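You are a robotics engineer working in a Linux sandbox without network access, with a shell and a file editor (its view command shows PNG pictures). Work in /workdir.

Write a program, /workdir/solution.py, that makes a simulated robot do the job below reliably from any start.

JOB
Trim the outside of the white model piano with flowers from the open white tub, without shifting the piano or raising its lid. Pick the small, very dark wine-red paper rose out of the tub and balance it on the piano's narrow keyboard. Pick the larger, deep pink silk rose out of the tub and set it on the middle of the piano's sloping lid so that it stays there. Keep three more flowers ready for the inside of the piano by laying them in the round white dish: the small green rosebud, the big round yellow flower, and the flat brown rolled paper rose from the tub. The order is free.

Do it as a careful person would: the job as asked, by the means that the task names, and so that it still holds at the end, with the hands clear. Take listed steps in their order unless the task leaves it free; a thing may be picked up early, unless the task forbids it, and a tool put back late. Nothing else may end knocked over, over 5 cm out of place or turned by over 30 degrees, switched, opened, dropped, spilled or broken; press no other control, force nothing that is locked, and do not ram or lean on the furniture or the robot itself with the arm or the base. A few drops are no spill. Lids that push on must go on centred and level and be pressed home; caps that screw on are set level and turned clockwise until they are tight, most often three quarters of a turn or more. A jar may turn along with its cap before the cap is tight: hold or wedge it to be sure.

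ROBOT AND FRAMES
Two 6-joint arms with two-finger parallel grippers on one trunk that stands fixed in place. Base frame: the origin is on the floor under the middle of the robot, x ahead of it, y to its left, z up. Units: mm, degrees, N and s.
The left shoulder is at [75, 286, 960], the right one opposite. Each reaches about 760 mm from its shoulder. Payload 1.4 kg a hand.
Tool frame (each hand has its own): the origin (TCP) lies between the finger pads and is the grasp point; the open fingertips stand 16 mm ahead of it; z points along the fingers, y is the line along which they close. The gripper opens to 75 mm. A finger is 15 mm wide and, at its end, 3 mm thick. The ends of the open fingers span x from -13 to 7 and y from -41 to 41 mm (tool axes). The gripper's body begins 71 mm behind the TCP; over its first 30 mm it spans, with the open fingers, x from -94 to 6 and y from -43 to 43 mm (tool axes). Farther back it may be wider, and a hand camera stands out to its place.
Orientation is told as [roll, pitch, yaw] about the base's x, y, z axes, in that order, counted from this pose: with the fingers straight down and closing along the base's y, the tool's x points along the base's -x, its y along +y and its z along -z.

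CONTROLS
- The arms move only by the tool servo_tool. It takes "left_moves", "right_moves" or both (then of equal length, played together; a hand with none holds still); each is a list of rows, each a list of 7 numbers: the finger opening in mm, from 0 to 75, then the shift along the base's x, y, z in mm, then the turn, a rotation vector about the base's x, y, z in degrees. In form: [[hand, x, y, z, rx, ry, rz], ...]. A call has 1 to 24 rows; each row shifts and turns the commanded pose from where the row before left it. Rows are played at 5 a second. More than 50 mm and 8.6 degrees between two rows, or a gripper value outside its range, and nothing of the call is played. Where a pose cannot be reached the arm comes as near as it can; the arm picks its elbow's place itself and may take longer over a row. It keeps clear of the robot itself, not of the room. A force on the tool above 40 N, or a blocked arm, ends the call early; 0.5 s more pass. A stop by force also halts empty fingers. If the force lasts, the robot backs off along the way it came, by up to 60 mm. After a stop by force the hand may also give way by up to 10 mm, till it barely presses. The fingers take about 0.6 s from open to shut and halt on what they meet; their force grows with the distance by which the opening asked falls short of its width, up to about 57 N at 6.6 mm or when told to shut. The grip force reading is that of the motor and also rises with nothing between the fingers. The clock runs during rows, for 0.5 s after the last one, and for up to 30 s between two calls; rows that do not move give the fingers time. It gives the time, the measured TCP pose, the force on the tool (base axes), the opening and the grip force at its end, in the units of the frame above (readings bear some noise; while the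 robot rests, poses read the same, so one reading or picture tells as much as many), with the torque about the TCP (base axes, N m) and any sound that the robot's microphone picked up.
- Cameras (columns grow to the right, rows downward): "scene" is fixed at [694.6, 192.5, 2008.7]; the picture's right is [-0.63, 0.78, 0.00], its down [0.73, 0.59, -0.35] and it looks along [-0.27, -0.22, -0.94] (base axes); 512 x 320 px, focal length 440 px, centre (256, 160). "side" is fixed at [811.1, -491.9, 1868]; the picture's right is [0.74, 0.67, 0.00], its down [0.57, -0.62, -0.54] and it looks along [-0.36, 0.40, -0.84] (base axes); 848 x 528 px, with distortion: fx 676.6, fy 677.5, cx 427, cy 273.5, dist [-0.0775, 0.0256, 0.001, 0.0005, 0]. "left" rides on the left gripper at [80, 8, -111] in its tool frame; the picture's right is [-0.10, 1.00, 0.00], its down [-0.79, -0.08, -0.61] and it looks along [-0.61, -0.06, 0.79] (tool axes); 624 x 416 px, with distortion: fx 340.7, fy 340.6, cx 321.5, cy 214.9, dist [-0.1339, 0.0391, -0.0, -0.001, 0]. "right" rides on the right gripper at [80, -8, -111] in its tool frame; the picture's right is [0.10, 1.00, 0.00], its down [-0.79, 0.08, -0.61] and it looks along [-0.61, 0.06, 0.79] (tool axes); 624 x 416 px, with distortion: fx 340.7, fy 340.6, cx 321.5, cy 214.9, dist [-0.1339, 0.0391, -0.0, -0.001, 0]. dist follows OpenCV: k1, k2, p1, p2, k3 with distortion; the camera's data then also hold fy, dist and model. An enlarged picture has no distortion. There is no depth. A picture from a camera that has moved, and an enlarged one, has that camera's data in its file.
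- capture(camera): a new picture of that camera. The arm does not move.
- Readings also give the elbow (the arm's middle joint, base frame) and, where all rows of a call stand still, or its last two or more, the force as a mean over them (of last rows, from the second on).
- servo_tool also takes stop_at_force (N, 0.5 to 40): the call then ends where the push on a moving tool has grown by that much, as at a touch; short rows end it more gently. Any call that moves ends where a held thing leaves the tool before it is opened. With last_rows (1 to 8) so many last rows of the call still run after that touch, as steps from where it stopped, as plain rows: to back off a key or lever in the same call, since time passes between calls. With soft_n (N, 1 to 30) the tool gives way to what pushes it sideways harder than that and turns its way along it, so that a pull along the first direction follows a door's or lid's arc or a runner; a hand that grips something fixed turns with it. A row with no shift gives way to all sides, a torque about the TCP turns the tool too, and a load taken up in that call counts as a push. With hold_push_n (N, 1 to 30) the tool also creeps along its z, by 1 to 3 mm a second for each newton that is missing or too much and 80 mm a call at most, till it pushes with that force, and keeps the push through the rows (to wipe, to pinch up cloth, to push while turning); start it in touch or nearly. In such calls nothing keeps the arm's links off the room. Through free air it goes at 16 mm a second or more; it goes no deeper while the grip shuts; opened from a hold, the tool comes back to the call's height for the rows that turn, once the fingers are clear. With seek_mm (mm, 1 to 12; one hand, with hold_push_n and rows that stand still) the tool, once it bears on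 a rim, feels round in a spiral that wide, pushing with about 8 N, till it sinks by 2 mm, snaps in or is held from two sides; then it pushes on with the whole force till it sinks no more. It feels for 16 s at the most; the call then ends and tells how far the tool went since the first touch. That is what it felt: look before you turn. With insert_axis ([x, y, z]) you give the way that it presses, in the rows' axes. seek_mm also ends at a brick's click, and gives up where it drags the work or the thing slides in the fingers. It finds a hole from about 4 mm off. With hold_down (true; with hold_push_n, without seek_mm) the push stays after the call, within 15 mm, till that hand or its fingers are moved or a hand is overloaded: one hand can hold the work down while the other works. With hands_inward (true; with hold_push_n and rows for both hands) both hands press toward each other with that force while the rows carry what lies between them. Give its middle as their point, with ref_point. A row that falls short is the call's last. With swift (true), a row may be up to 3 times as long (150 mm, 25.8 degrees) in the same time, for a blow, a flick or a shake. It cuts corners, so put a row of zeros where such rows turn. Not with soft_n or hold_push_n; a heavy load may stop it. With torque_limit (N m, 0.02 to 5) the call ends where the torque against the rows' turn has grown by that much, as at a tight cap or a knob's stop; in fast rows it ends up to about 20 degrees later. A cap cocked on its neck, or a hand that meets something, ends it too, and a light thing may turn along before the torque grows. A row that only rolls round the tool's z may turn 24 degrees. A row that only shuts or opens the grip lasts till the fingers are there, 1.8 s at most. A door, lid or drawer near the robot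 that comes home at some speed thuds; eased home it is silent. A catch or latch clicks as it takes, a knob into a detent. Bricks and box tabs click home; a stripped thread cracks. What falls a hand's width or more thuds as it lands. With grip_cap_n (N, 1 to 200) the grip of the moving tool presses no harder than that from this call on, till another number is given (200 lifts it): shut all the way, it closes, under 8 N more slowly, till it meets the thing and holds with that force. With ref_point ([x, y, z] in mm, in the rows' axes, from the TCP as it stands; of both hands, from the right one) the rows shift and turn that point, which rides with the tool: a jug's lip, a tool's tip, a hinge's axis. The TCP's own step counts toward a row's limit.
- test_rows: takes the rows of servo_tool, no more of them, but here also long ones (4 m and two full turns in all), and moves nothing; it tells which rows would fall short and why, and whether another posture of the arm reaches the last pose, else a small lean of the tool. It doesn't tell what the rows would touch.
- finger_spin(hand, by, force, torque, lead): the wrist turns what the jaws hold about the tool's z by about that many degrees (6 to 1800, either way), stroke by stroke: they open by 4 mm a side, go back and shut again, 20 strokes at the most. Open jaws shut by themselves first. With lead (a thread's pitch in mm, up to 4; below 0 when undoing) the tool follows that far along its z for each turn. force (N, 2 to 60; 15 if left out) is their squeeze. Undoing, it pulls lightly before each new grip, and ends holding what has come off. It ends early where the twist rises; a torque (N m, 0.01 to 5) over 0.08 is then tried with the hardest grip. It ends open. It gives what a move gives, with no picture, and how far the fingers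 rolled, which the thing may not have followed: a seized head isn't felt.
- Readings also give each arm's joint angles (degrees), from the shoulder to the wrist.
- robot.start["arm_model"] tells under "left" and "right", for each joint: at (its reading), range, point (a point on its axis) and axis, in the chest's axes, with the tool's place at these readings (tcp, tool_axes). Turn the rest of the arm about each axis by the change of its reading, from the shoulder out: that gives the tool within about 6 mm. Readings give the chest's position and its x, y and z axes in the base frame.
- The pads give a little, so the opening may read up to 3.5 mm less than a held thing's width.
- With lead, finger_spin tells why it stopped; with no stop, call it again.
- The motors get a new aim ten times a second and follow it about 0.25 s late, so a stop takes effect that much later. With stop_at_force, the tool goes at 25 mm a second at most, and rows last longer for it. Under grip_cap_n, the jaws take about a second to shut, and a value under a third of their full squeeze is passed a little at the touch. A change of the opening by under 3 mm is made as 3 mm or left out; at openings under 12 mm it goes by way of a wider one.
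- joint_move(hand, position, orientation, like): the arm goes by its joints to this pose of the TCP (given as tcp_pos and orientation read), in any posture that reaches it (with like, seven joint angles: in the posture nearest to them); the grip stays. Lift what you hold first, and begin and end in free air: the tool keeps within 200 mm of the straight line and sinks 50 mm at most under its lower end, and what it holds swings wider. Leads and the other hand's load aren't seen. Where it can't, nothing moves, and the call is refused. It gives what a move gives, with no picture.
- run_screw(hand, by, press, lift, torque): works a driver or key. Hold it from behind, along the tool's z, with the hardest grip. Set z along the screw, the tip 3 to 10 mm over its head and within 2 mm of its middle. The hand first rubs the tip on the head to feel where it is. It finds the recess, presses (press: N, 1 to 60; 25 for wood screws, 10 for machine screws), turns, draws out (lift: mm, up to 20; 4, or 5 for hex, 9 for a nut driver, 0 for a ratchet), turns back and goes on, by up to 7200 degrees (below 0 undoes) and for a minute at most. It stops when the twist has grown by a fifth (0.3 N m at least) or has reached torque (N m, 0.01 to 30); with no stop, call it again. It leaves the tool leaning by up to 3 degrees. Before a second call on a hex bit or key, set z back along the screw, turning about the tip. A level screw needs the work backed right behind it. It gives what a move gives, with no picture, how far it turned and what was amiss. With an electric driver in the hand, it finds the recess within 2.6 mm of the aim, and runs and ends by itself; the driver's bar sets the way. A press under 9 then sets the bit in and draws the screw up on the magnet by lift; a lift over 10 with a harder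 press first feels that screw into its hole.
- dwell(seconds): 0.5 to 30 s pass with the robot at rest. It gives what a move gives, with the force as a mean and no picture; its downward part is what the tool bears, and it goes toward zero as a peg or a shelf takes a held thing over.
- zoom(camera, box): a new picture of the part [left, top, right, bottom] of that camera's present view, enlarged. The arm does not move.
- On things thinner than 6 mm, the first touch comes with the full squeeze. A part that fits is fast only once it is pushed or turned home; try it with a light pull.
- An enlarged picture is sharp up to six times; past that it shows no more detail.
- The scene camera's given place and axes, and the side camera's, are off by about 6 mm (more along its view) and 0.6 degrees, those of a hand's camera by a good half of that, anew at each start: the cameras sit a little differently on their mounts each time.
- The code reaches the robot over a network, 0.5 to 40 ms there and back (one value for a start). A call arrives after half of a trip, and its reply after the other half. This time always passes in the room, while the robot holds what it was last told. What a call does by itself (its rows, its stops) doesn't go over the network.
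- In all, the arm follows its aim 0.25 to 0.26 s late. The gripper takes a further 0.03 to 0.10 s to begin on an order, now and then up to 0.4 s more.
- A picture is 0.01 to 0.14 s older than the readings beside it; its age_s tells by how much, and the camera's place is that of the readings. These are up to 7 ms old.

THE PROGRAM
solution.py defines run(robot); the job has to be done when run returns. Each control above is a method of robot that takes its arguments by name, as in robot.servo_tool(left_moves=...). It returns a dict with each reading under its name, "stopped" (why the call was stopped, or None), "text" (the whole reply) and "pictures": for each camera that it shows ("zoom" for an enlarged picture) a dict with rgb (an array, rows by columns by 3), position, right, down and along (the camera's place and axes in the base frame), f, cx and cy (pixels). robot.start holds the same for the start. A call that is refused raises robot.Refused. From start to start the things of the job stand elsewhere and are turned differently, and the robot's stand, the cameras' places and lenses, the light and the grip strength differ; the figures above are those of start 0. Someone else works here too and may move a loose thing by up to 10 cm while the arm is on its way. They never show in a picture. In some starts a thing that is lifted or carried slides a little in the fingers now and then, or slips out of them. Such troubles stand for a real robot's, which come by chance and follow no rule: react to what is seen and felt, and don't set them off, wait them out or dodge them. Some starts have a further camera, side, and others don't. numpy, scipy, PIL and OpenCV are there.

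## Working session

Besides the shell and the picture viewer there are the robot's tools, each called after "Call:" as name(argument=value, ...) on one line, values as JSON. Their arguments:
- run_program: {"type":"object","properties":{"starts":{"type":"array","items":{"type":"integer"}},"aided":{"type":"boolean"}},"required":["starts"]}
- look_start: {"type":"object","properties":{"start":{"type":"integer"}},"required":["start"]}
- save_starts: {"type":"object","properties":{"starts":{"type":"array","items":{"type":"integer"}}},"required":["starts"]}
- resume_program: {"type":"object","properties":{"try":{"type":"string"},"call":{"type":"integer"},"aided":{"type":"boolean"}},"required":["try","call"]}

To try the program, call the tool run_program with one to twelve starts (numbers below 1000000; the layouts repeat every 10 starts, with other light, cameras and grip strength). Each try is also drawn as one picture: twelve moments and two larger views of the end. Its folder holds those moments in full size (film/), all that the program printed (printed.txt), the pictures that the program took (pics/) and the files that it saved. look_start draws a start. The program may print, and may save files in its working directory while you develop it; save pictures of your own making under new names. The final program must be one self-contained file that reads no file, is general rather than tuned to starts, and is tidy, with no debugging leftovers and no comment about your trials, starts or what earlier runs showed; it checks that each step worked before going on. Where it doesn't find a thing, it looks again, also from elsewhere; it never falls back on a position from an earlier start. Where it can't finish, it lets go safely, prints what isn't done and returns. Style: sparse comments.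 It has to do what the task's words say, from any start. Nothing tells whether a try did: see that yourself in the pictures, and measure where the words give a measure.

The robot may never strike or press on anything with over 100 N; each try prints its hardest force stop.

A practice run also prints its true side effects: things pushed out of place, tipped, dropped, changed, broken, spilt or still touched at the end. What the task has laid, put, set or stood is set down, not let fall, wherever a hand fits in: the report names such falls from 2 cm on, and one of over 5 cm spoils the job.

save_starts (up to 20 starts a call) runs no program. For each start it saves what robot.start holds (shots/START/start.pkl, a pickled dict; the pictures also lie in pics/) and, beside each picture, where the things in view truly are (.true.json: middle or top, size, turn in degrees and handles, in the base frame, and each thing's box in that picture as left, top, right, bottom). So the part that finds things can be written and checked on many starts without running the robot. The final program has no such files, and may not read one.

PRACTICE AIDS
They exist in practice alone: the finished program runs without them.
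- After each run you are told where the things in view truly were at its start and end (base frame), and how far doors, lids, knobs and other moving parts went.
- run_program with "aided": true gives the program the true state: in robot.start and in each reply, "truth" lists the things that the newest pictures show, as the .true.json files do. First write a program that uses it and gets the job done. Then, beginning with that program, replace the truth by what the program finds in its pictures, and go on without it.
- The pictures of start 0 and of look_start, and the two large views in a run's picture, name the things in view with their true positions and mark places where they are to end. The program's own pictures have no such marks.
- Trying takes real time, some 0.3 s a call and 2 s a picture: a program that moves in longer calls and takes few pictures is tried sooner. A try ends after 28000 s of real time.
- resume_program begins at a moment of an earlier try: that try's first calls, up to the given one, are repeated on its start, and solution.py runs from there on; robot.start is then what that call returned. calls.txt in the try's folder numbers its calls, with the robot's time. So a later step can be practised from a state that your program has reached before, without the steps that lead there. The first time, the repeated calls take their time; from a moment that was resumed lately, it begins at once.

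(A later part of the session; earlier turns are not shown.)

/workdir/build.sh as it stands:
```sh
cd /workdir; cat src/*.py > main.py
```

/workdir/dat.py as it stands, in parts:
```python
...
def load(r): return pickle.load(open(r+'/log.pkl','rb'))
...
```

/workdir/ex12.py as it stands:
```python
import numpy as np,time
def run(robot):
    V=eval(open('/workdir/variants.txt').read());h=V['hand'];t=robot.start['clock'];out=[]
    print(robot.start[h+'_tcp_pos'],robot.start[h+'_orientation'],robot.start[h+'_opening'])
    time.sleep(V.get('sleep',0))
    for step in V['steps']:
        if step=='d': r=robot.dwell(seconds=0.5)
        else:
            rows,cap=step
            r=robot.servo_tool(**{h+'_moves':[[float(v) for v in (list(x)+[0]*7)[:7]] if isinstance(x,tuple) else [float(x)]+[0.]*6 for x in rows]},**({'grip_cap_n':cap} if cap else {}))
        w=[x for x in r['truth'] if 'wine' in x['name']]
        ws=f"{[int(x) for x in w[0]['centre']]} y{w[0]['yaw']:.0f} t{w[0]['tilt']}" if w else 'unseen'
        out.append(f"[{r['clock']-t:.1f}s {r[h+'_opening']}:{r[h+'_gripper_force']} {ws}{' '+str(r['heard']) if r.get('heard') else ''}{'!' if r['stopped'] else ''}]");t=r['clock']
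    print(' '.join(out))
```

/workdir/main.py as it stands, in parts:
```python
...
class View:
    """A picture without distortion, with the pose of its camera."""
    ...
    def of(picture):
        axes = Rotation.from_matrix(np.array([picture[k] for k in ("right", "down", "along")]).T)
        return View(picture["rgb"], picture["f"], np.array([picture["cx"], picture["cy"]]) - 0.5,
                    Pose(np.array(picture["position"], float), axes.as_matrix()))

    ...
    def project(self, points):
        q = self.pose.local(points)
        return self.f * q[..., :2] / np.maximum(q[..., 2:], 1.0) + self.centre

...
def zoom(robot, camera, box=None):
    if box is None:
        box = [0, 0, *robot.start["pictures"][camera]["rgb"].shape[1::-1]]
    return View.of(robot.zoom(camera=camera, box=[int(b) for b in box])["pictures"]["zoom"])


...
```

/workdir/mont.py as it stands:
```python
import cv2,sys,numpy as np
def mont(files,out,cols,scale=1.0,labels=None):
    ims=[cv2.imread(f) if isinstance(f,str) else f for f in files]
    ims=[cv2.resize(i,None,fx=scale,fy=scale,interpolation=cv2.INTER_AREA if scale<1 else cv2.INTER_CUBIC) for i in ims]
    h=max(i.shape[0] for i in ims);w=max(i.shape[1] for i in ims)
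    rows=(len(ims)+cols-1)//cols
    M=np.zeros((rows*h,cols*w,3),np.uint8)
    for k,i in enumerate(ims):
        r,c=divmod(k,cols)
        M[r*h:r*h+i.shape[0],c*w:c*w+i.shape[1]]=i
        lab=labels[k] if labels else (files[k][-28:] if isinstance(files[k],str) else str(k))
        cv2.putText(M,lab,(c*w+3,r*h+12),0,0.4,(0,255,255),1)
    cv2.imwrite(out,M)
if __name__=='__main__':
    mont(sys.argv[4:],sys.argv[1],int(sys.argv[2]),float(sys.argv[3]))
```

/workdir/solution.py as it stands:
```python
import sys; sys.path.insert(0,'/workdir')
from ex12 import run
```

```bash
cd /workdir && python grips.py 07 08 2>&1 | cut -c1-200 | tail -70
```

```text
074_16  (45, 0) yaw 51 sighted [3.5, 1.1] off [ 0.   1.  -0.7] moved [-0.1  1.4  0.1] tilt 0 1 dyaw -2 22.6 2.0
074_17  (45, 0) yaw 56 sighted [3.1, 2.2] off [-0.  -0.1  0.6] moved [-0.4 -0.8  0.4] tilt 0 2 dyaw 0 23.2 1.7
074_18  (45, 0) yaw 57 sighted [1.6, -1.1] off [-0.2 -0.  -0.2] moved [0. 0. 0.] tilt 0 1 dyaw -4 26.0 1.1
076_17  (45, 0) yaw 66 sighted [3.3, 3.7] off [-0.4 -0.7 -0.6] moved [-0.9 -2.8  0.8] tilt 0 8 dyaw 12 23.0 1.7
076_17  (45, 0) yaw 66 sighted [3.9] off [ 0.  -0.2 -0.7] moved [-0.2 -3.2  0.2] tilt 0 6 dyaw 0 19.9 4.1
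076_18  (45, 0) yaw 58 sighted [0.7, 0.8] off [-0.1  0.1 -0. ] moved [-0.9 -0.3  1.1] tilt 0 4 dyaw -2 22.4 3.4
076_19  (45, 0) yaw 60 sighted [0.5] off [0.1 0.7 0.3] moved [0. 0. 0.] tilt 0 1 dyaw 0 21.7 3.1
077_21  (45, 0) yaw 52 sighted [2.7] off [ 0.4  0.1 -0.6] moved [ 0.1 -1.4 -0.2] tilt 0 12 dyaw 1 22.3 2.1
077_22  (45, 0) yaw 59 sighted [2.6, 2.7] off [ 0.4 -0.8 -0.4] moved [-1.4 -1.7  0.2] tilt 0 8 dyaw -2 22.4 1.9
077_23  (45, 0) yaw 53 sighted [2.6, 2.4] off [1.  0.4 0.3] moved [-0.4 -0.8  0.5] tilt 0 2 dyaw -3 25.9 0.5
077_24  (45, 0) yaw 61 sighted [1.2] off [-0.8 -0.4 -0. ] moved [-0.3 -0.8  0.5] tilt 0 3 dyaw -3 26.1 1.0
077_25  (45, 0) yaw 58 sighted [2.0, 1.8] off [ 0.2 -0.3 -0. ] moved [ 0.6 -0.5 -0.6] tilt 0 3 dyaw 1 24.4 1.2
077_27  (45, 0) yaw 57 sighted [2.8, 1.4] off [ 0.1 -0.8 -0.8] moved [ 0.2 -1.4 -0.2] tilt 0 2 dyaw 0 24.2 1.6
077_29  (45, 0) yaw 50 sighted [1.0, 0.2] off [ 0.7 -0.1  0.1] moved [-0.6  0.6  0.5] tilt 0 6 dyaw -4 22.0 2.3
081_22  (45, 0) yaw 59 sighted [3.7, 2.2] off [ 0.4  0.3 -0.2] moved [-1.2  1.1  1.2] tilt 0 12 dyaw 1 22.1 1.7
081_29  (45, 0) yaw 60 sighted [2.5, 2.1] off [ 0.  -0.3  0.1] moved [-0.4 -0.9  0.4] tilt 0 3 dyaw 0 23.2 1.3
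081_30  (45, 0) yaw 51 sighted [0.8, 0.4] off [0.8 1.1 0.1] moved [-1.6  0.4  1.5] tilt 0 19 dyaw 2 24.8 0.4
081_31  (45, 0) yaw 52 sighted [3.5, 2.2] off [-0.9 -0.9  0. ] moved [-0.3 -2.2  0.2] tilt 0 2 dyaw -1 25.8 1.0
081_34  (45, 0) yaw 62 sighted [3.7, 1.7] off [-1.  -0.3 -0.6] moved [-0.  -2.2  0.4] tilt 0 3 dyaw -3 24.1 0.8
081_36  (45, 0) yaw 51 sighted [0.9, 0.9] off [0.9 0.9 0.8] moved [-0.5  0.6  0.5] tilt 0 2 dyaw -3 25.7 0.7
081_36  (45, 0) yaw 62 sighted [1.5, 1.2] off [ 0.2  0.  -0.9] moved [-0.3 -0.9  0.4] tilt 0 0 dyaw 1 22.0 3.1
089_102  (45, 0) yaw 59 sighted [3.3, 1.1] off [-0.  -0.6 -0.2] moved [-0.7 -1.6  0.9] tilt 0 4 dyaw -3 21.8 3.0
089_104  (45, 0) yaw 61 sighted [3.2] off [-0.5 -0.9 -0.5] moved [-0.3 -0.8  0.5] tilt 0 3 dyaw -2 24.1 1.9
089_105  (45, 0) yaw 57 sighted [0.7, 1.1] off [-0.2  0.2  0.1] moved [-0.6  0.5  0.6] tilt 0 0 dyaw 0 26.0 0.9
089_105   again (45, 0) yaw 58 sighted [0.7, 1.1] off [-0.2  0.2  0.1] moved [0. 0. 0.] tilt 0 1 dyaw 0 24.2 2.0
089_206  (45, 0) yaw 51 sighted [3.0] off [-0.1  0.1  0.1] moved [-0.1  1.4  0.1] tilt 0 1 dyaw -4 26.2 0.4
089_206   again (45, 0) yaw 50 sighted [3.0] off [-0.1  0.1  0.1] moved [-0.4 -0.8  0.5] tilt 0 1 dyaw 0 24.6 1.6
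089_207  (45, 0) yaw 56 sighted [1.4] off [ 0.4 -0.3 -0.5] moved [0. 0. 0.] tilt 0 2 dyaw 0 22.1 3.2
089_208  (45, 0) yaw 58 sighted [2.9, 2.4] off [ 0.  -0.7 -0.4] moved [-0.1 -2.2  0.3] tilt 0 5 dyaw -4 22.2 2.4
089_209  (45, 0) yaw 60 sighted [2.1, 1.8] off [-0.3 -0.1 -0.9] moved [-0.4 -0.9  0.4] tilt 0 1 dyaw 1 22.1 2.8
089_210  (45, 0) yaw 49 sighted [3.2, 0.7] off [-1.1  0.3  0.2] moved [0. 0. 0.] tilt 0 5 dyaw -4 23.8 1.8
```

```bash
cd /workdir && cat > ex13.py <<'E'
import numpy as np,time
from main import *
def run(robot):
    V=eval(open('/workdir/variants.txt').read());h=V['hand'];t=robot.start['clock'];out=[]
    print(robot.start[h+'_tcp_pos'],robot.start[h+'_orientation'],robot.start[h+'_opening'],robot.start[h+'_ft_force'])
    for step in V['steps']:
        if step=='d': r=robot.dwell(seconds=0.5)
        elif step=='z':
            for cam in ('scene','side'):
                try: w=View.of(robot.capture(camera=cam)['pictures'][cam])
                except Exception: continue
                m=w.project(np.array(V['at'],float));hf=w.size/(10 if cam=='scene' else 12)
                r=robot.zoom(camera=cam,box=[int(x) for x in (*(m-hf),*(m+hf))])
        else:
            rows,cap=step
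            r=robot.servo_tool(**{h+'_moves':[[float(v) for v in (list(x)+[0]*7)[:7]] if isinstance(x,tuple) else [float(x)]+[0.]*6 for x in rows]},**({'grip_cap_n':cap} if cap else {}))
        w=[x for x in r['truth'] if 'wine' in x['name']]
        ws=f"{[int(x) for x in w[0]['centre']]} y{w[0]['yaw']:.0f} t{w[0]['tilt']}" if w else 'unseen'
        if step=='z': print('  z',ws,[(x['centre'],x['yaw']) for x in r['truth'] if 'flower tub' in x['name']])
        else: print(f"[{r['clock']-t:.1f}s {r[h+'_opening']}:{r[h+'_gripper_force']} {r[h+'_tcp_pos']} {r[h+'_ft_force']} {ws}{' '+str(r['heard']) if r.get('heard') else ''}{'!' if r['stopped'] else ''}]")
        t=r['clock']
E
sh build.sh; echo "import sys; sys.path.insert(0,'/workdir')
from ex13 import run" > solution.py
echo "dict(hand='right',at=[584,-24,790],steps=['z',([0,0,0],1.0),'z'])" > variants.txt
```

```text
(no output)
```

Call:
resume_program(try="090_start117", call=221, aided=true)

```text
start 117: the program crashed; ended at 295 s after 4 calls; force stops 0; side effects: none; picture: runs/095_start117/film.png
truly, at the start (base frame, mm): wine-red paper rose middle [584.0, -24.0, 775.0], turned -90.0 degrees; piano keyboard top [483.0, 97.0, 821.0], turned -60.0 degrees; pink silk rose middle [510.0, -50.0, 778.0], turned -90.0 degrees; piano lid top top [592.0, 185.0, 873.0], turned -60.0 degrees; green rosebud middle [394.0, 92.0, 773.0], turned -12.0 degrees; trinket dish middle [337.0, -88.0, 772.0], turned 72.0 degrees; yellow ranunculus middle [334.0, 27.0, 775.0], turned -157.0 degrees; rolled paper rose middle [584.0, -77.0, 771.0], turned -90.0 degrees; tall support block middle [520.0, 118.0, 853.0], turned -60.0 degrees; piano lid middle [564.0, 163.0, 873.0], turned to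 11.9 degrees (shut 12.0, open 96.0); model piano middle [570.0, 150.0, 808.0], turned -60.0 degrees; black tub lid middle [380.0, 310.0, 762.0], turned -90.0 degrees; flower tub middle [530.0, -50.0, 789.0], turned -90.0 degrees; tall support block middle [625.0, 179.0, 853.0], turned -60.0 degrees
truly, at the end (base frame, mm): piano keyboard top [483.0, 97.0, 821.0], turned -60.0 degrees; pink silk rose middle [585.0, 183.0, 887.0], turned -63.0 degrees; piano lid top top [592.0, 185.0, 873.0], turned -60.0 degrees; green rosebud middle [315.0, -85.0, 781.0], turned -94.0 degrees; trinket dish middle [337.0, -88.0, 772.0], turned 72.0 degrees; yellow ranunculus middle [345.0, -70.0, 784.0], turned 159.0 degrees; rolled paper rose middle [331.0, -111.0, 776.0], turned -8.0 degrees; flower tub middle [530.0, -52.0, 789.0], turned -91.0 degrees; model piano middle [570.0, 150.0, 808.0], turned -60.0 degrees; piano lid middle [564.0, 163.0, 873.0], turned to 11.9 degrees (shut 12.0, open 96.0); tall support block middle [625.0, 179.0, 853.0], turned -60.0 degrees; art brush middle [820.0, -6.0, 765.0], turned 0.0 degrees; large wooden heart middle [759.0, 140.0, 761.0], turned -85.0 degrees; art brush middle [820.0, 22.0, 765.0], turned 0.0 degrees; art brush middle [820.0, 50.0, 765.0], turned 0.0 degrees; sponge middle [850.0, -85.0, 776.0]
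truly, parts that move: piano lid turns from 12 (shut) to 96 (open) degrees: 11.9 at the start, 11.9 to 11.9 on the way, 11.9 at the end
[582.9, -28.0, 781.9] [1.0, -44.9, 56.4] 42.7 [-0.5, 0.1, 1.8]
  z unseen [([530.0, -52.0, 789.0], -91.0)]
Traceback (most recent call last):
  File "/workdir/ex13.py", line 21, in run
    t=r['clock']
      ~^^^^^^^^^
KeyError: 'clock'
```

```bash
cd /workdir && ls runs/095_start117/pics; sed -i "s/^        t=r\['clock'\]/        t=r.get('clock',t)/" ex13.py; python - <<'E'
from mont import mont
import glob
fs=sorted(glob.glob('runs/095_start117/pics/*zoom*.png'))
print(fs)
mont(fs[-2:],'v/a.png',2,1.0)
E
```

```text
253_zoom.json
253_zoom.png
254_scene.json
254_scene.png
255_zoom.json
255_zoom.png
256_side.json
256_side.png
257_zoom.json
257_zoom.png
['runs/095_start117/pics/253_zoom.png', 'runs/095_start117/pics/255_zoom.png', 'runs/095_start117/pics/257_zoom.png']
```

View /workdir/v/a.png

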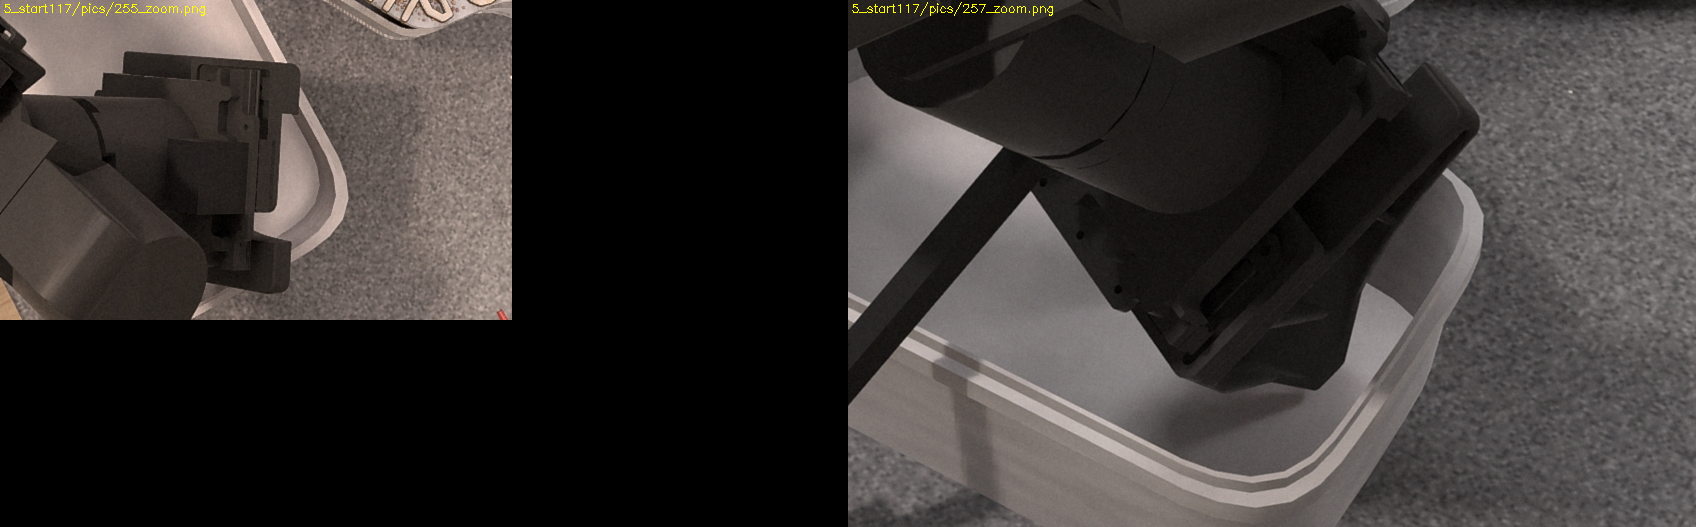

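```bash
cd /workdir && for r in runs/07[4-9]* runs/08*; do [ -f $r/trace.txt ] && awk -v r=$r '/PLAN/{k=$3} /pick/{h=$3} /true tub/{if(k!="")print r,k,"after pick",h,$0}' $r/trace.txt; done | head -30; echo "dict(hand='right',at=[584,-24,790],steps=[([39],200),([0,0,0],1.0),([0,0,0],1.0),([42],None),([(42,0,0,30)],None),'z'])" > variants.txt
```

```text
runs/074_start16 rolled after pick 14 212    true tub [ 530 -101  789  -90    0]
runs/074_start16 rolled after pick 0 218    true tub [529 -97 789 -91   0]
runs/074_start16 wine-red after pick 0 495    true tub [528 -96 789 -90   0]
runs/076_start17 pink after pick 0 103    true tub [530 -49 789 -90   0]
runs/076_start17 rolled after pick 0 153    true tub [531 -49 789 -90   0]
runs/076_start17 wine-red after pick 0 383    true tub [530 -49 789 -90   0]
runs/076_start17 pink after pick 0 455    true tub [529 -48 789 -89   0]
runs/076_start19 pink after pick 14 56    true tub [ 530 -149  789  -90    0]
runs/077_start20 pink after pick 0 56    true tub [530 -95 789 -91   0]
runs/077_start20 rolled after pick 0 87    true tub [530 -94 789 -91   0]
runs/077_start23 rolled after pick 0 88    true tub [ 530 -101  789  -91    0]
runs/077_start27 pink after pick 14 59    true tub [531 -50 789 -90   0]
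runs/077_start27 pink after pick 14 60    true tub [530 -50 789 -90   0]
runs/077_start27 rolled after pick 14 100    true tub [531 -50 789 -90   0]
runs/077_start27 rolled after pick 0 104    true tub [531 -52 789 -91   0]
runs/077_start29 pink after pick 0 53    true tub [ 529 -149  789  -91    0]
runs/077_start29 pink after pick 0 56    true tub [ 527 -150  789  -90    0]
runs/077_start29 pink after pick 0 58    true tub [ 527 -149  789  -90    0]
runs/077_start29 pink after pick 14 83    true tub [ 525 -148  789  -91    0]
runs/077_start29 pink after pick 14 85    true tub [ 524 -147  789  -91    0]
runs/077_start29 pink after pick 14 86    true tub [ 523 -146  789  -91    0]
runs/077_start29 pink after pick 0 91    true tub [ 522 -145  789  -91    0]
runs/081_start22 pink after pick 8 62    true tub [ 531 -101  789  -90    0]
runs/081_start22 pink after pick 0 68    true tub [ 532 -102  789  -90    0]
runs/081_start29 pink after pick 0 61    true tub [ 530 -151  789  -90    0]
runs/081_start30 pink after pick 0 66    true tub [ 531 -101  789  -90    0]
runs/081_start30 rolled after pick 0 105    true tub [ 531 -100  789  -90    0]
runs/081_start34 pink after pick 8 76    true tub [530 -99 789 -90   0]
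runs/081_start34 rolled after pick 0 117    true tub [ 530 -100  789  -91    0]
runs/089_start104 rolled after pick 0 138    true tub [530 -98 789 -91   0]
```

Call:
resume_program(try="090_start117", call=221, aided=true)

```text
start 117: the program ran to its end; ended at 301 s after 9 calls; force stops 0; side effects: none; picture: runs/096_start117/film.png
truly, at the start (base frame, mm): wine-red paper rose middle [584.0, -24.0, 775.0], turned -90.0 degrees; piano keyboard top [483.0, 97.0, 821.0], turned -60.0 degrees; pink silk rose middle [510.0, -50.0, 778.0], turned -90.0 degrees; piano lid top top [592.0, 185.0, 873.0], turned -60.0 degrees; green rosebud middle [394.0, 92.0, 773.0], turned -12.0 degrees; trinket dish middle [337.0, -88.0, 772.0], turned 72.0 degrees; yellow ranunculus middle [334.0, 27.0, 775.0], turned -157.0 degrees; rolled paper rose middle [584.0, -77.0, 771.0], turned -90.0 degrees; tall support block middle [520.0, 118.0, 853.0], turned -60.0 degrees; piano lid middle [564.0, 163.0, 873.0], turned to 11.9 degrees (shut 12.0, open 96.0); model piano middle [570.0, 150.0, 808.0], turned -60.0 degrees; black tub lid middle [380.0, 310.0, 762.0], turned -90.0 degrees; flower tub middle [530.0, -50.0, 789.0], turned -90.0 degrees; tall support block middle [625.0, 179.0, 853.0], turned -60.0 degrees
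truly, at the end (base frame, mm): wine-red paper rose middle [584.0, -25.0, 775.0], turned -90.0 degrees; piano keyboard top [483.0, 97.0, 821.0], turned -60.0 degrees; pink silk rose middle [585.0, 183.0, 887.0], turned -63.0 degrees; piano lid top top [592.0, 185.0, 873.0], turned -60.0 degrees; green rosebud middle [315.0, -85.0, 781.0], turned -94.0 degrees; trinket dish middle [337.0, -88.0, 772.0], turned 72.0 degrees; yellow ranunculus middle [345.0, -70.0, 784.0], turned 159.0 degrees; rolled paper rose middle [331.0, -111.0, 776.0], turned -8.0 degrees; flower tub middle [530.0, -52.0, 789.0], turned -91.0 degrees; tall support block middle [520.0, 118.0, 853.0], turned -60.0 degrees; model piano middle [570.0, 150.0, 808.0], turned -60.0 degrees; piano lid middle [564.0, 163.0, 873.0], turned to 11.9 degrees (shut 12.0, open 96.0); tall support block middle [625.0, 179.0, 853.0], turned -60.0 degrees; art brush middle [820.0, -6.0, 765.0], turned 0.0 degrees; large wooden heart middle [759.0, 140.0, 761.0], turned -85.0 degrees; art brush middle [820.0, 22.0, 765.0], turned 0.0 degrees
truly, parts that move: piano lid turns from 12 (shut) to 96 (open) degrees: 11.9 at the start, 11.9 to 11.9 on the way, 11.9 at the end
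[582.9, -28.0, 781.9] [1.0, -44.9, 56.4] 42.7 [-0.5, 0.1, 1.8]
[0.7s 38.5:0.0 [582.4, -27.5, 781.4] [0.7, 0.4, 1.2] unseen]
[2.5s 25.9:1.1 [582.1, -27.6, 780.9] [-0.3, -0.6, 1.5] unseen]
[1.1s 25.9:0.5 [582.1, -27.6, 780.9] [-0.6, -0.4, 1.4] unseen]
[1.0s 42.0:0.1 [582.1, -27.7, 780.8] [-1.3, -0.8, 1.2] unseen]
[0.7s 42.0:0.0 [573.2, -31.7, 785.6] [0.1, -0.2, -4.2] unseen]
  z [584, -25, 775] y-90 t0 [([530.0, -52.0, 789.0], -91.0)]
```

```bash
cd /workdir && echo "dict(hand='right',at=[584,-24,790],steps=[([24,24,24],1.0),([24,24,24],None),'d','d',([42],None),([24,24,24],2.0),'d','d',([42],None),([24,24,24],4.0),'d','d',([42],None),([22,22,22],1.0),'d','d',([42],None),([(42,0,0,30)],None),'d','z'])" > variants.txt
```

```text
(no output)
```

Call:
resume_program(try="090_start117", call=221, aided=true)

```text
start 117: the program ran to its end; ended at 318 s after 23 calls; force stops 0; side effects: none; picture: runs/097_start117/film.png
truly, at the start (base frame, mm): wine-red paper rose middle [584.0, -24.0, 775.0], turned -90.0 degrees; piano keyboard top [483.0, 97.0, 821.0], turned -60.0 degrees; pink silk rose middle [510.0, -50.0, 778.0], turned -90.0 degrees; piano lid top top [592.0, 185.0, 873.0], turned -60.0 degrees; green rosebud middle [394.0, 92.0, 773.0], turned -12.0 degrees; trinket dish middle [337.0, -88.0, 772.0], turned 72.0 degrees; yellow ranunculus middle [334.0, 27.0, 775.0], turned -157.0 degrees; rolled paper rose middle [584.0, -77.0, 771.0], turned -90.0 degrees; tall support block middle [520.0, 118.0, 853.0], turned -60.0 degrees; piano lid middle [564.0, 163.0, 873.0], turned to 11.9 degrees (shut 12.0, open 96.0); model piano middle [570.0, 150.0, 808.0], turned -60.0 degrees; black tub lid middle [380.0, 310.0, 762.0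], turned -90.0 degrees; flower tub middle [530.0, -50.0, 789.0], turned -90.0 degrees; tall support block middle [625.0, 179.0, 853.0], turned -60.0 degrees
truly, at the end (base frame, mm): wine-red paper rose middle [585.0, -24.0, 775.0], turned -90.0 degrees; piano keyboard top [483.0, 97.0, 821.0], turned -60.0 degrees; pink silk rose middle [585.0, 183.0, 887.0], turned -63.0 degrees; piano lid top top [592.0, 185.0, 873.0], turned -60.0 degrees; green rosebud middle [315.0, -85.0, 781.0], turned -94.0 degrees; trinket dish middle [337.0, -88.0, 772.0], turned 72.0 degrees; yellow ranunculus middle [345.0, -70.0, 784.0], turned 159.0 degrees; rolled paper rose middle [331.0, -111.0, 776.0], turned -8.0 degrees; flower tub middle [530.0, -52.0, 789.0], turned -91.0 degrees; tall support block middle [520.0, 118.0, 853.0], turned -60.0 degrees; model piano middle [570.0, 150.0, 808.0], turned -60.0 degrees; piano lid middle [564.0, 163.0, 873.0], turned to 11.9 degrees (shut 12.0, open 96.0); tall support block middle [625.0, 179.0, 853.0], turned -60.0 degrees; art brush middle [820.0, -6.0, 765.0], turned 0.0 degrees; large wooden heart middle [759.0, 140.0, 761.0], turned -85.0 degrees; art brush middle [820.0, 22.0, 765.0], turned 0.0 degrees
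truly, parts that move: piano lid turns from 12 (shut) to 96 (open) degrees: 11.9 at the start, 11.9 to 11.9 on the way, 11.9 at the end
[582.9, -28.0, 781.9] [1.0, -44.9, 56.4] 42.7 [-0.5, 0.1, 1.8]
[2.1s 26.6:0.7 [582.3, -27.7, 780.4] [-1.6, -0.4, 2.2] unseen]
[1.1s 26.6:0.8 [582.3, -27.7, 780.4] [-1.9, -0.8, 2.2] unseen]
[1.1s 26.6:0.7 [582.3, -27.7, 780.4] [-1.7, -0.2, 1.1] unseen]
[1.0s 26.6:0.7 [582.3, -27.7, 780.4] [-2.3, -0.8, 2.6] unseen]
[0.7s 41.6:0.0 [582.3, -27.7, 780.3] [-1.1, -0.4, 1.5] unseen]
[2.7s 24.5:2.1 [582.2, -27.7, 780.1] [-0.1, -0.6, 2.2] unseen]
[1.0s 24.5:1.6 [582.3, -27.7, 780.1] [-0.4, -0.7, 1.9] unseen]
[1.0s 24.5:1.5 [582.3, -27.7, 780.1] [-0.8, -0.4, 1.5] unseen]
[0.9s 42.3:0.0 [582.3, -27.7, 780.1] [-1.0, -0.5, 0.5] unseen]
[2.4s 24.1:2.3 [582.3, -27.7, 780.0] [-1.6, 0.7, 1.7] unseen!]
[1.0s 24.1:1.8 [582.5, -27.7, 780.3] [-0.9, -0.6, -0.2] unseen]
[1.1s 24.1:1.9 [582.5, -27.7, 780.3] [0.2, 0.6, 0.4] unseen]
[0.9s 42.0:0.2 [582.5, -27.8, 780.3] [0.0, 0.4, 0.8] unseen]
[1.9s 27.3:0.7 [582.5, -27.6, 780.3] [-2.0, -0.7, 0.2] unseen]
[1.0s 27.3:0.6 [582.5, -27.6, 780.3] [-1.1, -1.0, 0.3] unseen]
[1.0s 27.3:0.7 [582.5, -27.6, 780.3] [0.2, -0.7, -1.1] unseen]
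[1.0s 42.3:0.0 [582.5, -27.7, 780.3] [0.2, -0.5, -0.3] unseen]
[0.7s 42.3:0.0 [577.2, -29.9, 794.7] [-4.0, -0.2, -1.8] unseen]
[1.0s 42.3:0.0 [577.3, -29.7, 795.0] [0.2, 0.7, -2.5] unseen]
  z [585, -24, 775] y-90 t0 [([530.0, -52.0, 789.0], -91.0)]
```

```bash
cd /workdir && sed -i "s/{'!' if r\['stopped'\] else ''}/{r['stopped'] or ''}/; s/ {r\[h+'_tcp_pos'\]} {r\[h+'_ft_force'\]} {ws}/ {ws}/" ex13.py && echo "dict(hand='right',at=[584,-24,790],steps=[([23]*3,1.5),'d',([0]*3,None),'d',([42],None),([23]*3,2),'d',([0]*3,None),'d',([41],None),([23]*3,2),'d',([0]*3,None),'d',([43],None),([25]*3,2),'d',([0]*3,1.0),'d',([42],None),([(42,0,0,30)],None),'d','z'])" > variants.txt
```

```text
(no output)
```

Call:
resume_program(try="090_start117", call=221, aided=true)

```text
start 117: the program ran to its end; ended at 323 s after 26 calls; force stops 0; side effects: spare flower broken; picture: runs/098_start117/film.png
truly, at the start (base frame, mm): wine-red paper rose middle [584.0, -24.0, 775.0], turned -90.0 degrees; piano keyboard top [483.0, 97.0, 821.0], turned -60.0 degrees; pink silk rose middle [510.0, -50.0, 778.0], turned -90.0 degrees; piano lid top top [592.0, 185.0, 873.0], turned -60.0 degrees; green rosebud middle [394.0, 92.0, 773.0], turned -12.0 degrees; trinket dish middle [337.0, -88.0, 772.0], turned 72.0 degrees; yellow ranunculus middle [334.0, 27.0, 775.0], turned -157.0 degrees; rolled paper rose middle [584.0, -77.0, 771.0], turned -90.0 degrees; tall support block middle [520.0, 118.0, 853.0], turned -60.0 degrees; piano lid middle [564.0, 163.0, 873.0], turned to 11.9 degrees (shut 12.0, open 96.0); model piano middle [570.0, 150.0, 808.0], turned -60.0 degrees; black tub lid middle [380.0, 310.0, 762.0], turned -90.0 degrees;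 flower tub middle [530.0, -50.0, 789.0], turned -90.0 degrees; tall support block middle [625.0, 179.0, 853.0], turned -60.0 degrees
truly, at the end (base frame, mm): wine-red paper rose middle [586.0, -23.0, 775.0], turned -85.0 degrees; piano keyboard top [483.0, 97.0, 821.0], turned -60.0 degrees; pink silk rose middle [585.0, 183.0, 887.0], turned -63.0 degrees; piano lid top top [592.0, 185.0, 873.0], turned -60.0 degrees; green rosebud middle [315.0, -85.0, 781.0], turned -94.0 degrees; trinket dish middle [337.0, -88.0, 772.0], turned 72.0 degrees; yellow ranunculus middle [345.0, -70.0, 784.0], turned 159.0 degrees; rolled paper rose middle [331.0, -111.0, 776.0], turned -8.0 degrees; flower tub middle [530.0, -51.0, 789.0], turned -91.0 degrees; tall support block middle [520.0, 118.0, 853.0], turned -60.0 degrees; model piano middle [570.0, 150.0, 808.0], turned -60.0 degrees; piano lid middle [564.0, 163.0, 873.0], turned to 11.9 degrees (shut 12.0, open 96.0); tall support block middle [625.0, 179.0, 853.0], turned -60.0 degrees; art brush middle [820.0, -6.0, 765.0], turned 0.0 degrees; large wooden heart middle [759.0, 140.0, 761.0], turned -85.0 degrees; art brush middle [820.0, 22.0, 765.0], turned 0.0 degrees
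truly, parts that move: piano lid turns from 12 (shut) to 96 (open) degrees: 11.9 at the start, 11.9 to 11.9 on the way, 11.9 at the end
[582.9, -28.0, 781.9] [1.0, -44.9, 56.4] 42.7 [-0.5, 0.1, 1.8]
[2.6s 21.7:5.6 unseenstopped in row 3 (right hand): the held thing left the tool; the commanded pose is now the measured one]
[1.0s 23.4:0.6 unseen]
[1.2s 18.9:2.5 unseen]
[1.0s 18.9:3.2 unseen]
[0.9s 41.6:0.1 unseen]
[2.1s 22.4:1.2 unseenstopped in row 3 (right hand): the held thing left the tool; the commanded pose is now the measured one]
[1.0s 22.4:2.3 unseen]
[1.2s 22.4:1.6 unseen]
[1.0s 22.4:1.4 unseen]
[0.9s 41.3:0.1 unseen]
[2.2s 20.3:2.9 unseenstopped in row 3 (right hand): the held thing left the tool; the commanded pose is now the measured one]
[1.0s 23.4:0.4 unseen]
[1.6s 16.1:15.6 unseen]
[1.0s 16.4:5.3 unseen]
[1.0s 43.4:0.0 unseen]
[2.1s 25.5:0.0 unseen]
[1.0s 25.5:0.2 unseen]
[1.4s 21.3:1.1 unseen]
[1.0s 21.3:0.6 unseen]
[0.9s 41.6:0.0 unseen]
[0.7s 41.6:0.0 unseen]
[1.0s 41.6:0.0 unseen]
  z [586, -23, 775] y-85 t19 [([530.0, -51.0, 789.0], -91.0)]
```

```bash
cd /workdir && cat > phase.py <<'E'
import pickle,glob,numpy as np
rows=[]
for r in sorted(glob.glob('runs/0[6-9]*')):
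    try: s,log=pickle.load(open(r+'/log.pkl','rb'))
    except Exception: continue
    op={h:75 for h in('left','right')};ask={h:75 for h in op};t=0
    for name,k,rep in log:
        for h in op:
            m=k.get(h+'_moves')
            if name=='servo_tool' and m:
                if m[0][0]==0 and ask[h]>0 and k.get('grip_cap_n',200)<8: rows.append((r[5:],k['grip_cap_n'],op[h],rep[h+'_opening'],rep[h+'_gripper_force'],rep['clock']-t,len(m)))
                ask[h]=m[-1][0]
            if h+'_opening' in rep: op[h]=rep[h+'_opening']
        t=rep.get('clock',t)
pickle.dump(rows,open('phase.pkl','wb'))
print(len(rows))
for x in sorted((x for x in rows if x[1]<1.6 and x[3]>12),key=lambda x:x[2]-x[3]): print(x[0],round(x[1],2),x[2],x[3],'d',round(x[2]-x[3],1),'F',x[4],'t',round(x[5],1),x[6])
E
python phase.py
```

```text
213
089_start206 1.1 32.3 24.6 d 7.7 F 1.2 t 1.3 3
089_start105 1.1 32.1 24.1 d 8.0 F 1.5 t 1.9 3
081_start36 1.5 38.4 25.7 d 12.7 F 0.9 t 2.1 3
076_start17 1.0 36.7 23.0 d 13.7 F 1.1 t 2.3 3
076_start19 1.5 42.0 27.3 d 14.7 F 1.2 t 2.1 3
077_start20 1.5 38.4 23.6 d 14.8 F 0.9 t 2.3 3
081_start36 1.0 41.5 26.7 d 14.8 F 1.0 t 2.0 3
089_start206 1.0 41.3 26.2 d 15.1 F 0.8 t 2.0 3
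077_start22 1.5 39.2 23.8 d 15.4 F 1.8 t 2.3 3
076_start18 1.5 39.8 24.1 d 15.7 F 1.1 t 2.3 3
074_start18 1.5 42.0 26.3 d 15.7 F 1.1 t 2.3 3
081_start22 1.5 41.0 25.3 d 15.7 F 1.1 t 2.4 3
081_start31 1.5 39.5 23.8 d 15.7 F 1.3 t 2.4 3
076_start19 1.5 42.0 26.2 d 15.8 F 1.3 t 2.3 3
081_start36 1.0 41.5 25.7 d 15.8 F 0.7 t 2.2 3
074_start16 1.5 41.1 25.2 d 15.9 F 0.5 t 2.1 3
077_start23 1.5 38.6 22.7 d 15.9 F 1.4 t 2.3 3
081_start34 1.5 39.3 22.9 d 16.4 F 3.0 t 2.2 3
077_start27 1.5 38.2 21.8 d 16.4 F 2.6 t 2.2 3
074_start18 1.5 38.6 22.1 d 16.5 F 2.9 t 2.1 3
076_start18 1.0 42.0 25.5 d 16.5 F 3.4 t 2.4 3
077_start25 1.0 41.2 24.4 d 16.8 F 1.2 t 2.0 3
074_start17 1.0 42.0 24.9 d 17.1 F 3.9 t 2.5 3
074_start16 1.5 38.9 21.5 d 17.4 F 3.6 t 2.6 3
081_start30 1.5 38.0 20.5 d 17.5 F 3.0 t 2.6 3
074_start17 1.5 42.0 24.4 d 17.6 F 1.1 t 2.2 3
077_start24 1.5 39.0 21.4 d 17.6 F 3.6 t 2.7 3
076_start17 1.5 42.3 24.6 d 17.7 F 0.6 t 3.0 3
076_start17 1.0 44.0 26.3 d 17.7 F 2.3 t 2.5 3
077_start20 1.5 42.9 25.1 d 17.8 F 1.1 t 2.4 3
077_start23 1.0 43.7 25.9 d 17.8 F 0.6 t 2.4 3
077_start24 1.0 44.0 26.1 d 17.9 F 0.6 t 2.4 3
081_start30 1.0 42.1 24.2 d 17.9 F 1.0 t 2.2 3
081_start30 1.0 42.8 24.8 d 18.0 F 0.7 t 2.6 3
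074_start18 1.0 44.0 26.0 d 18.0 F 1.0 t 2.4 3
089_start105 1.0 44.0 26.0 d 18.0 F 1.0 t 2.5 3
076_start19 1.5 38.1 19.9 d 18.2 F 4.0 t 2.2 3
077_start21 1.5 42.3 23.8 d 18.5 F 1.7 t 2.5 3
074_start16 1.0 38.9 20.4 d 18.5 F 0.8 t 2.5 3
076_start17 1.5 40.6 22.1 d 18.5 F 2.1 t 2.3 3
077_start25 1.5 41.7 23.2 d 18.5 F 2.8 t 2.0 3
077_start20 1.0 40.3 21.7 d 18.6 F 14.6 t 2.7 3
089_start210 1.0 42.4 23.8 d 18.6 F 1.8 t 2.5 3
081_start34 1.0 42.8 24.1 d 18.7 F 1.3 t 2.4 3
089_start104 1.0 42.8 24.1 d 18.7 F 1.4 t 2.2 3
081_start31 1.0 44.5 25.8 d 18.7 F 0.4 t 2.2 3
067_start12 1.0 43.2 24.5 d 18.7 F 1.2 t 2.4 3
081_start30 1.0 43.0 24.2 d 18.8 F 0.6 t 2.5 3
081_start30 1.0 42.1 23.2 d 18.9 F 0.6 t 2.4 3
077_start20 1.5 46.4 27.4 d 19.0 F 0.9 t 2.7 3
074_start17 1.5 40.3 21.0 d 19.3 F 4.2 t 2.9 3
076_start17 1.0 43.1 23.8 d 19.3 F 7.6 t 2.7 3
067_start15 1.0 44.2 24.8 d 19.4 F 1.7 t 2.5 3
081_start29 1.5 38.6 19.2 d 19.4 F 3.0 t 2.4 3
077_start27 1.0 43.7 24.2 d 19.5 F 1.3 t 2.2 3
076_start18 1.5 43.1 23.5 d 19.6 F 2.3 t 2.4 3
077_start22 1.0 40.3 20.6 d 19.7 F 1.4 t 2.6 3
067_start1 1.0 43.6 23.9 d 19.7 F 1.3 t 2.7 3
081_start30 1.0 41.2 21.4 d 19.8 F 1.8 t 2.2 3
081_start29 1.0 43.1 23.2 d 19.9 F 1.9 t 2.8 3
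089_start209 1.0 42.6 22.1 d 20.5 F 2.5 t 2.8 3
077_start21 1.0 42.9 22.3 d 20.6 F 0.8 t 2.7 3
077_start22 1.0 43.0 22.4 d 20.6 F 2.1 t 2.8 3
077_start29 1.0 42.6 22.0 d 20.6 F 2.1 t 2.7 3
067_start13 1.0 44.3 23.6 d 20.7 F 2.5 t 2.8 3
089_start102 1.0 42.5 21.8 d 20.7 F 2.7 t 2.8 3
074_start17 1.0 43.7 23.0 d 20.7 F 1.5 t 2.6 3
081_start22 1.0 43.0 22.1 d 20.9 F 1.5 t 2.8 3
077_start29 1.5 40.9 19.6 d 21.3 F 3.4 t 2.6 3
074_start16 1.0 44.4 22.6 d 21.8 F 2.3 t 2.9 3
076_start18 1.0 44.5 22.4 d 22.1 F 2.8 t 3.0 3
076_start19 1.0 43.8 21.3 d 22.5 F 3.2 t 2.9 3
089_start207 1.0 44.6 22.1 d 22.5 F 3.0 t 2.9 3
089_start208 1.0 44.8 22.2 d 22.6 F 3.1 t 2.8 3
074_start17 1.0 46.2 20.4 d 25.8 F 0.1 t 2.3 3
```

```bash
cd /workdir && cat > ex14.py <<'E'
import numpy as np,time
def run(robot):
    V=eval(open('/workdir/variants.txt').read());h=V['hand']
    def mv(rows,cap=None): return robot.servo_tool(**{h+'_moves':[[float(x)]+[0.]*6 for x in rows]},**({'grip_cap_n':cap} if cap else {}))
    def wine(r):
        w=[x for x in r['truth'] if 'wine' in x['name']]
        return f"{[int(x) for x in w[0]['centre']]} y{w[0]['yaw']:.0f} t{w[0]['tilt']}" if w else ''
    op=robot.start[h+'_opening']
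    for s in V['starts']:
        rows=[s] if abs(op-s)<6 or op<s else [*np.arange(s,op-3,3.0)[::-1]]
        a=mv(rows,200);t=a['clock'];b=mv([0]*3,V['cap']);c=[mv([0]*3,V['cap']) for _ in range(3)]
        print(s,a[h+'_opening'],a[h+'_gripper_force'],wine(a),'->',b[h+'_opening'],c[-1][h+'_opening'],'d',round(a[h+'_opening']-c[-1][h+'_opening'],1),'t',round(b['clock']-t,1),'F',b[h+'_gripper_force'],round(np.mean([x[h+'_gripper_force'] for x in c]),1),wine(c[-1]),a['stopped'] or '',b['stopped'] or '')
        op=c[-1][h+'_opening'];op=mv(range(round(op)+3,40,3))[h+'_opening']
E
echo "import sys; sys.path.insert(0,'/workdir')
from ex14 import run" > solution.py
echo "dict(hand='right',cap=1.0,starts=[29,33,29,33,29,33,29,33,29,33])" > variants.txt
```

```text
(no output)
```

Call:
resume_program(try="090_start117", call=221, aided=true)

```text
start 117: the program ran to its end; ended at 380 s after 60 calls; force stops 0; side effects: spare flower broken; picture: runs/099_start117/film.png
truly, at the start (base frame, mm): wine-red paper rose middle [584.0, -24.0, 775.0], turned -90.0 degrees; piano keyboard top [483.0, 97.0, 821.0], turned -60.0 degrees; pink silk rose middle [510.0, -50.0, 778.0], turned -90.0 degrees; piano lid top top [592.0, 185.0, 873.0], turned -60.0 degrees; green rosebud middle [394.0, 92.0, 773.0], turned -12.0 degrees; trinket dish middle [337.0, -88.0, 772.0], turned 72.0 degrees; yellow ranunculus middle [334.0, 27.0, 775.0], turned -157.0 degrees; rolled paper rose middle [584.0, -77.0, 771.0], turned -90.0 degrees; tall support block middle [520.0, 118.0, 853.0], turned -60.0 degrees; piano lid middle [564.0, 163.0, 873.0], turned to 11.9 degrees (shut 12.0, open 96.0); model piano middle [570.0, 150.0, 808.0], turned -60.0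 degrees; black tub lid middle [380.0, 310.0, 762.0], turned -90.0 degrees; flower tub middle [530.0, -50.0, 789.0], turned -90.0 degrees; tall support block middle [625.0, 179.0, 853.0], turned -60.0 degrees
truly, at the end (base frame, mm): piano keyboard top [483.0, 97.0, 821.0], turned -60.0 degrees; pink silk rose middle [585.0, 183.0, 887.0], turned -63.0 degrees; piano lid top top [592.0, 185.0, 873.0], turned -60.0 degrees; green rosebud middle [315.0, -85.0, 781.0], turned -94.0 degrees; trinket dish middle [337.0, -88.0, 772.0], turned 72.0 degrees; yellow ranunculus middle [345.0, -70.0, 784.0], turned 159.0 degrees; rolled paper rose middle [331.0, -111.0, 776.0], turned -8.0 degrees; flower tub middle [530.0, -51.0, 789.0], turned -91.0 degrees; model piano middle [570.0, 150.0, 808.0], turned -60.0 degrees; piano lid middle [564.0, 163.0, 873.0], turned to 11.9 degrees (shut 12.0, open 96.0); tall support block middle [625.0, 179.0, 853.0], turned -60.0 degrees; art brush middle [820.0, -6.0, 765.0], turned 0.0 degrees; large wooden heart middle [759.0, 140.0, 761.0], turned -85.0 degrees; art brush middle [820.0, 22.0, 765.0], turned 0.0 degrees; art brush middle [820.0, 50.0, 765.0], turned 0.0 degrees; sponge middle [850.0, -85.0, 776.0]
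truly, parts that move: piano lid turns from 12 (shut) to 96 (open) degrees: 11.9 at the start, 11.9 to 11.9 on the way, 11.9 at the end
29 28.7 0.4  -> 20.6 17.8 d 10.9 t 1.6 F 5.2 4.3   
33 33.2 0.0  -> 21.3 20.6 d 12.6 t 2.0 F 5.6 2.6   
29 29.0 0.0  -> 22.4 22.4 d 6.6 t 1.6 F 1.7 1.1   
33 33.2 0.0  -> 23.4 23.4 d 9.8 t 1.8 F 0.4 0.8   
29 29.0 0.2  -> 19.6 16.1 d 12.9 t 1.9 F 13.4 5.5   
33 33.2 0.1  -> 17.1 15.7 d 17.5 t 2.2 F 11.2 4.8   
29 29.0 0.0  -> 18.2 18.5 d 10.5 t 2.0 F 1.5 2.4   
33 32.5 0.0  -> 21.0 17.8 d 14.7 t 2.7 F 0.3 2.5   
29 29.0 0.0  -> 18.5 18.5 d 10.5 t 1.9 F 1.7 2.0   
33 33.2 0.0  -> 21.7 21.7 d 11.5 t 1.9 F 0.7 1.0
```

Call:
resume_program(try="081_start30", call=237, aided=true)

```text
start 30: the program ran to its end; ended at 371 s after 60 calls; force stops 0; side effects: none; picture: runs/100_start30/film.png
truly, at the start (base frame, mm): wine-red paper rose middle [584.0, -74.0, 775.0], turned -90.0 degrees; piano keyboard top [483.0, 47.0, 821.0], turned -60.0 degrees; pink silk rose middle [510.0, -100.0, 778.0], turned -90.0 degrees; piano lid top top [591.0, 135.0, 873.0], turned -60.0 degrees; green rosebud middle [377.0, 18.0, 773.0], turned -36.0 degrees; trinket dish middle [329.0, -153.0, 772.0], turned -173.0 degrees; yellow ranunculus middle [309.0, 85.0, 775.0], turned -179.0 degrees; rolled paper rose middle [584.0, -127.0, 771.0], turned -90.0 degrees; tall support block middle [520.0, 68.0, 853.0], turned -60.0 degrees; black tub lid middle [380.0, 260.0, 762.0], turned -90.0 degrees; piano lid middle [564.0, 113.0, 873.0], turned to 11.9 degrees (shut 12.0, open 96.0); model piano middle [570.0, 100.0, 808.0], turned -60.0 degrees; flower tub middle [530.0, -100.0, 789.0], turned -90.0 degrees; tall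 support block middle [625.0, 129.0, 853.0], turned -60.0 degrees
truly, at the end (base frame, mm): wine-red paper rose middle [587.0, -73.0, 775.0], turned -93.0 degrees; piano keyboard top [483.0, 47.0, 821.0], turned -60.0 degrees; pink silk rose middle [582.0, 135.0, 887.0], turned -108.0 degrees; piano lid top top [591.0, 135.0, 873.0], turned -60.0 degrees; green rosebud middle [310.0, -143.0, 781.0], turned -93.0 degrees; trinket dish middle [329.0, -153.0, 772.0], turned -173.0 degrees; yellow ranunculus middle [346.0, -147.0, 783.0], turned -164.0 degrees; rolled paper rose middle [322.0, -177.0, 776.0], turned 17.0 degrees; flower tub middle [531.0, -100.0, 789.0], turned -90.0 degrees; tall support block middle [520.0, 68.0, 853.0], turned -60.0 degrees; model piano middle [570.0, 100.0, 808.0], turned -60.0 degrees; piano lid middle [564.0, 113.0, 873.0], turned to 11.9 degrees (shut 12.0, open 96.0); tall support block middle [625.0, 129.0, 853.0], turned -60.0 degrees; large wooden heart middle [759.0, 90.0, 761.0], turned -85.0 degrees; art brush middle [820.0, -56.0, 765.0], turned 0.0 degrees; art brush middle [820.0, -28.0, 765.0], turned 0.0 degrees
truly, parts that move: piano lid turns from 12 (shut) to 96 (open) degrees: 11.9 at the start, 11.9 to 11.9 on the way, 11.9 at the end
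29 28.8 0.0 [585, -74, 775] y-93 t2 -> 26.0 26.0 d 2.8 t 1.3 F 1.1 0.8 [585, -74, 775] y-93 t2  
33 32.9 0.1 [585, -74, 775] y-93 t0 -> 26.0 26.0 d 6.9 t 1.5 F 0.9 0.6 [585, -74, 775] y-93 t2  
29 29.0 0.0 [585, -74, 775] y-93 t0 -> 25.1 25.1 d 3.9 t 1.3 F 0.6 1.0 [586, -74, 775] y-93 t2  
33 33.1 0.1 [585, -74, 775] y-93 t0 -> 22.1 22.1 d 11.0 t 2.0 F 3.1 3.0 [586, -74, 775] y-94 t2  
29 29.2 0.1 [586, -74, 775] y-93 t0 -> 25.3 25.3 d 3.9 t 1.3 F 1.3 1.2 [586, -74, 775] y-93 t2  
33 33.4 0.1 [586, -74, 775] y-93 t0 -> 22.1 21.9 d 11.5 t 2.0 F 4.5 3.2 [587, -74, 775] y-94 t3  
29 28.8 0.0 [587, -74, 775] y-93 t0 -> 23.7 23.7 d 5.1 t 1.4 F 1.6 1.4 [587, -74, 775] y-94 t3  
33 32.7 0.1 [587, -74, 775] y-94 t0 -> 25.8 25.8 d 6.9 t 1.5 F 0.9 0.8 [587, -74, 775] y-94 t2  
29 28.8 0.1 [587, -74, 775] y-93 t0 -> 24.6 24.6 d 4.2 t 1.4 F 1.3 1.3 [587, -74, 775] y-93 t1  
33 33.1 0.0 [587, -73, 775] y-93 t0 -> 26.2 26.2 d 6.9 t 1.5 F 1.1 0.6 [587, -74, 775] y-93 t2
```

```bash
cd /workdir && cat > ex15.py <<'E'
import numpy as np,time
def run(robot):
    V=eval(open('/workdir/variants.txt').read());h=V['hand']
    def mv(rows,cap=None): return robot.servo_tool(**{h+'_moves':[[float(v) for v in (list(x)+[0]*7)[:7]] if isinstance(x,tuple) else [float(x)]+[0.]*6 for x in rows]},**({'grip_cap_n':cap} if cap else {}))
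    for s in V['pre']: mv([s],200)
    for _ in range(2):
        r=mv([0]*3,1.0);print(r[h+'_opening'],r[h+'_gripper_force'],r[h+'_tcp_pos'])
    r=mv([(0,0,0,10)]*9+[0]*2);print(r[h+'_opening'],r[h+'_gripper_force'],r[h+'_tcp_pos'],r['stopped'])
    robot.zoom(camera=h,box=[230,150,410,330])
E
echo "import sys; sys.path.insert(0,'/workdir')
from ex15 import run" > solution.py
echo "dict(hand='right',pre=[])" > variants.txt
```

```text
(no output)
```

Call:
resume_program(try="090_start117", call=221, aided=true)

```text
start 117: the program ran to its end; ended at 300 s after 4 calls; force stops 0; side effects: none; picture: runs/101_start117/film.png
truly, at the start (base frame, mm): wine-red paper rose middle [584.0, -24.0, 775.0], turned -90.0 degrees; piano keyboard top [483.0, 97.0, 821.0], turned -60.0 degrees; pink silk rose middle [510.0, -50.0, 778.0], turned -90.0 degrees; piano lid top top [592.0, 185.0, 873.0], turned -60.0 degrees; green rosebud middle [394.0, 92.0, 773.0], turned -12.0 degrees; trinket dish middle [337.0, -88.0, 772.0], turned 72.0 degrees; yellow ranunculus middle [334.0, 27.0, 775.0], turned -157.0 degrees; rolled paper rose middle [584.0, -77.0, 771.0], turned -90.0 degrees; tall support block middle [520.0, 118.0, 853.0], turned -60.0 degrees; piano lid middle [564.0, 163.0, 873.0], turned to 11.9 degrees (shut 12.0, open 96.0); model piano middle [570.0, 150.0, 808.0], turned -60.0 degrees; black tub lid middle [380.0, 310.0, 762.0], turned -90.0 degrees; flower tub middle [530.0, -50.0, 789.0], turned -90.0 degrees; tall support block middle [625.0, 179.0, 853.0], turned -60.0 degrees
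truly, at the end (base frame, mm): wine-red paper rose middle [572.0, -25.0, 775.0], turned -85.0 degrees; piano keyboard top [483.0, 97.0, 821.0], turned -60.0 degrees; pink silk rose middle [585.0, 183.0, 887.0], turned -63.0 degrees; piano lid top top [592.0, 185.0, 873.0], turned -60.0 degrees; green rosebud middle [315.0, -85.0, 781.0], turned -94.0 degrees; trinket dish middle [337.0, -88.0, 772.0], turned 72.0 degrees; yellow ranunculus middle [345.0, -70.0, 784.0], turned 159.0 degrees; rolled paper rose middle [331.0, -111.0, 776.0], turned -8.0 degrees; flower tub middle [529.0, -52.0, 789.0], turned -91.0 degrees; tall support block middle [520.0, 118.0, 853.0], turned -60.0 degrees; model piano middle [570.0, 150.0, 808.0], turned -60.0 degrees; piano lid middle [564.0, 163.0, 873.0], turned to 11.9 degrees (shut 12.0, open 96.0); tall support block middle [625.0, 179.0, 853.0], turned -60.0 degrees; art brush middle [820.0, -6.0, 765.0], turned 0.0 degrees; large wooden heart middle [759.0, 140.0, 761.0], turned -85.0 degrees; art brush middle [820.0, 22.0, 765.0], turned 0.0 degrees
truly, parts that move: piano lid turns from 12 (shut) to 96 (open) degrees: 11.9 at the start, 11.9 to 11.9 on the way, 11.9 at the end
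26.6 0.7 [582.3, -27.7, 780.4]
26.6 0.8 [582.3, -27.7, 780.4]
2.1 0.0 [576.5, -30.2, 818.8] stopped in row 6 (right hand): the held thing left the tool; the commanded pose is now the measured one
```

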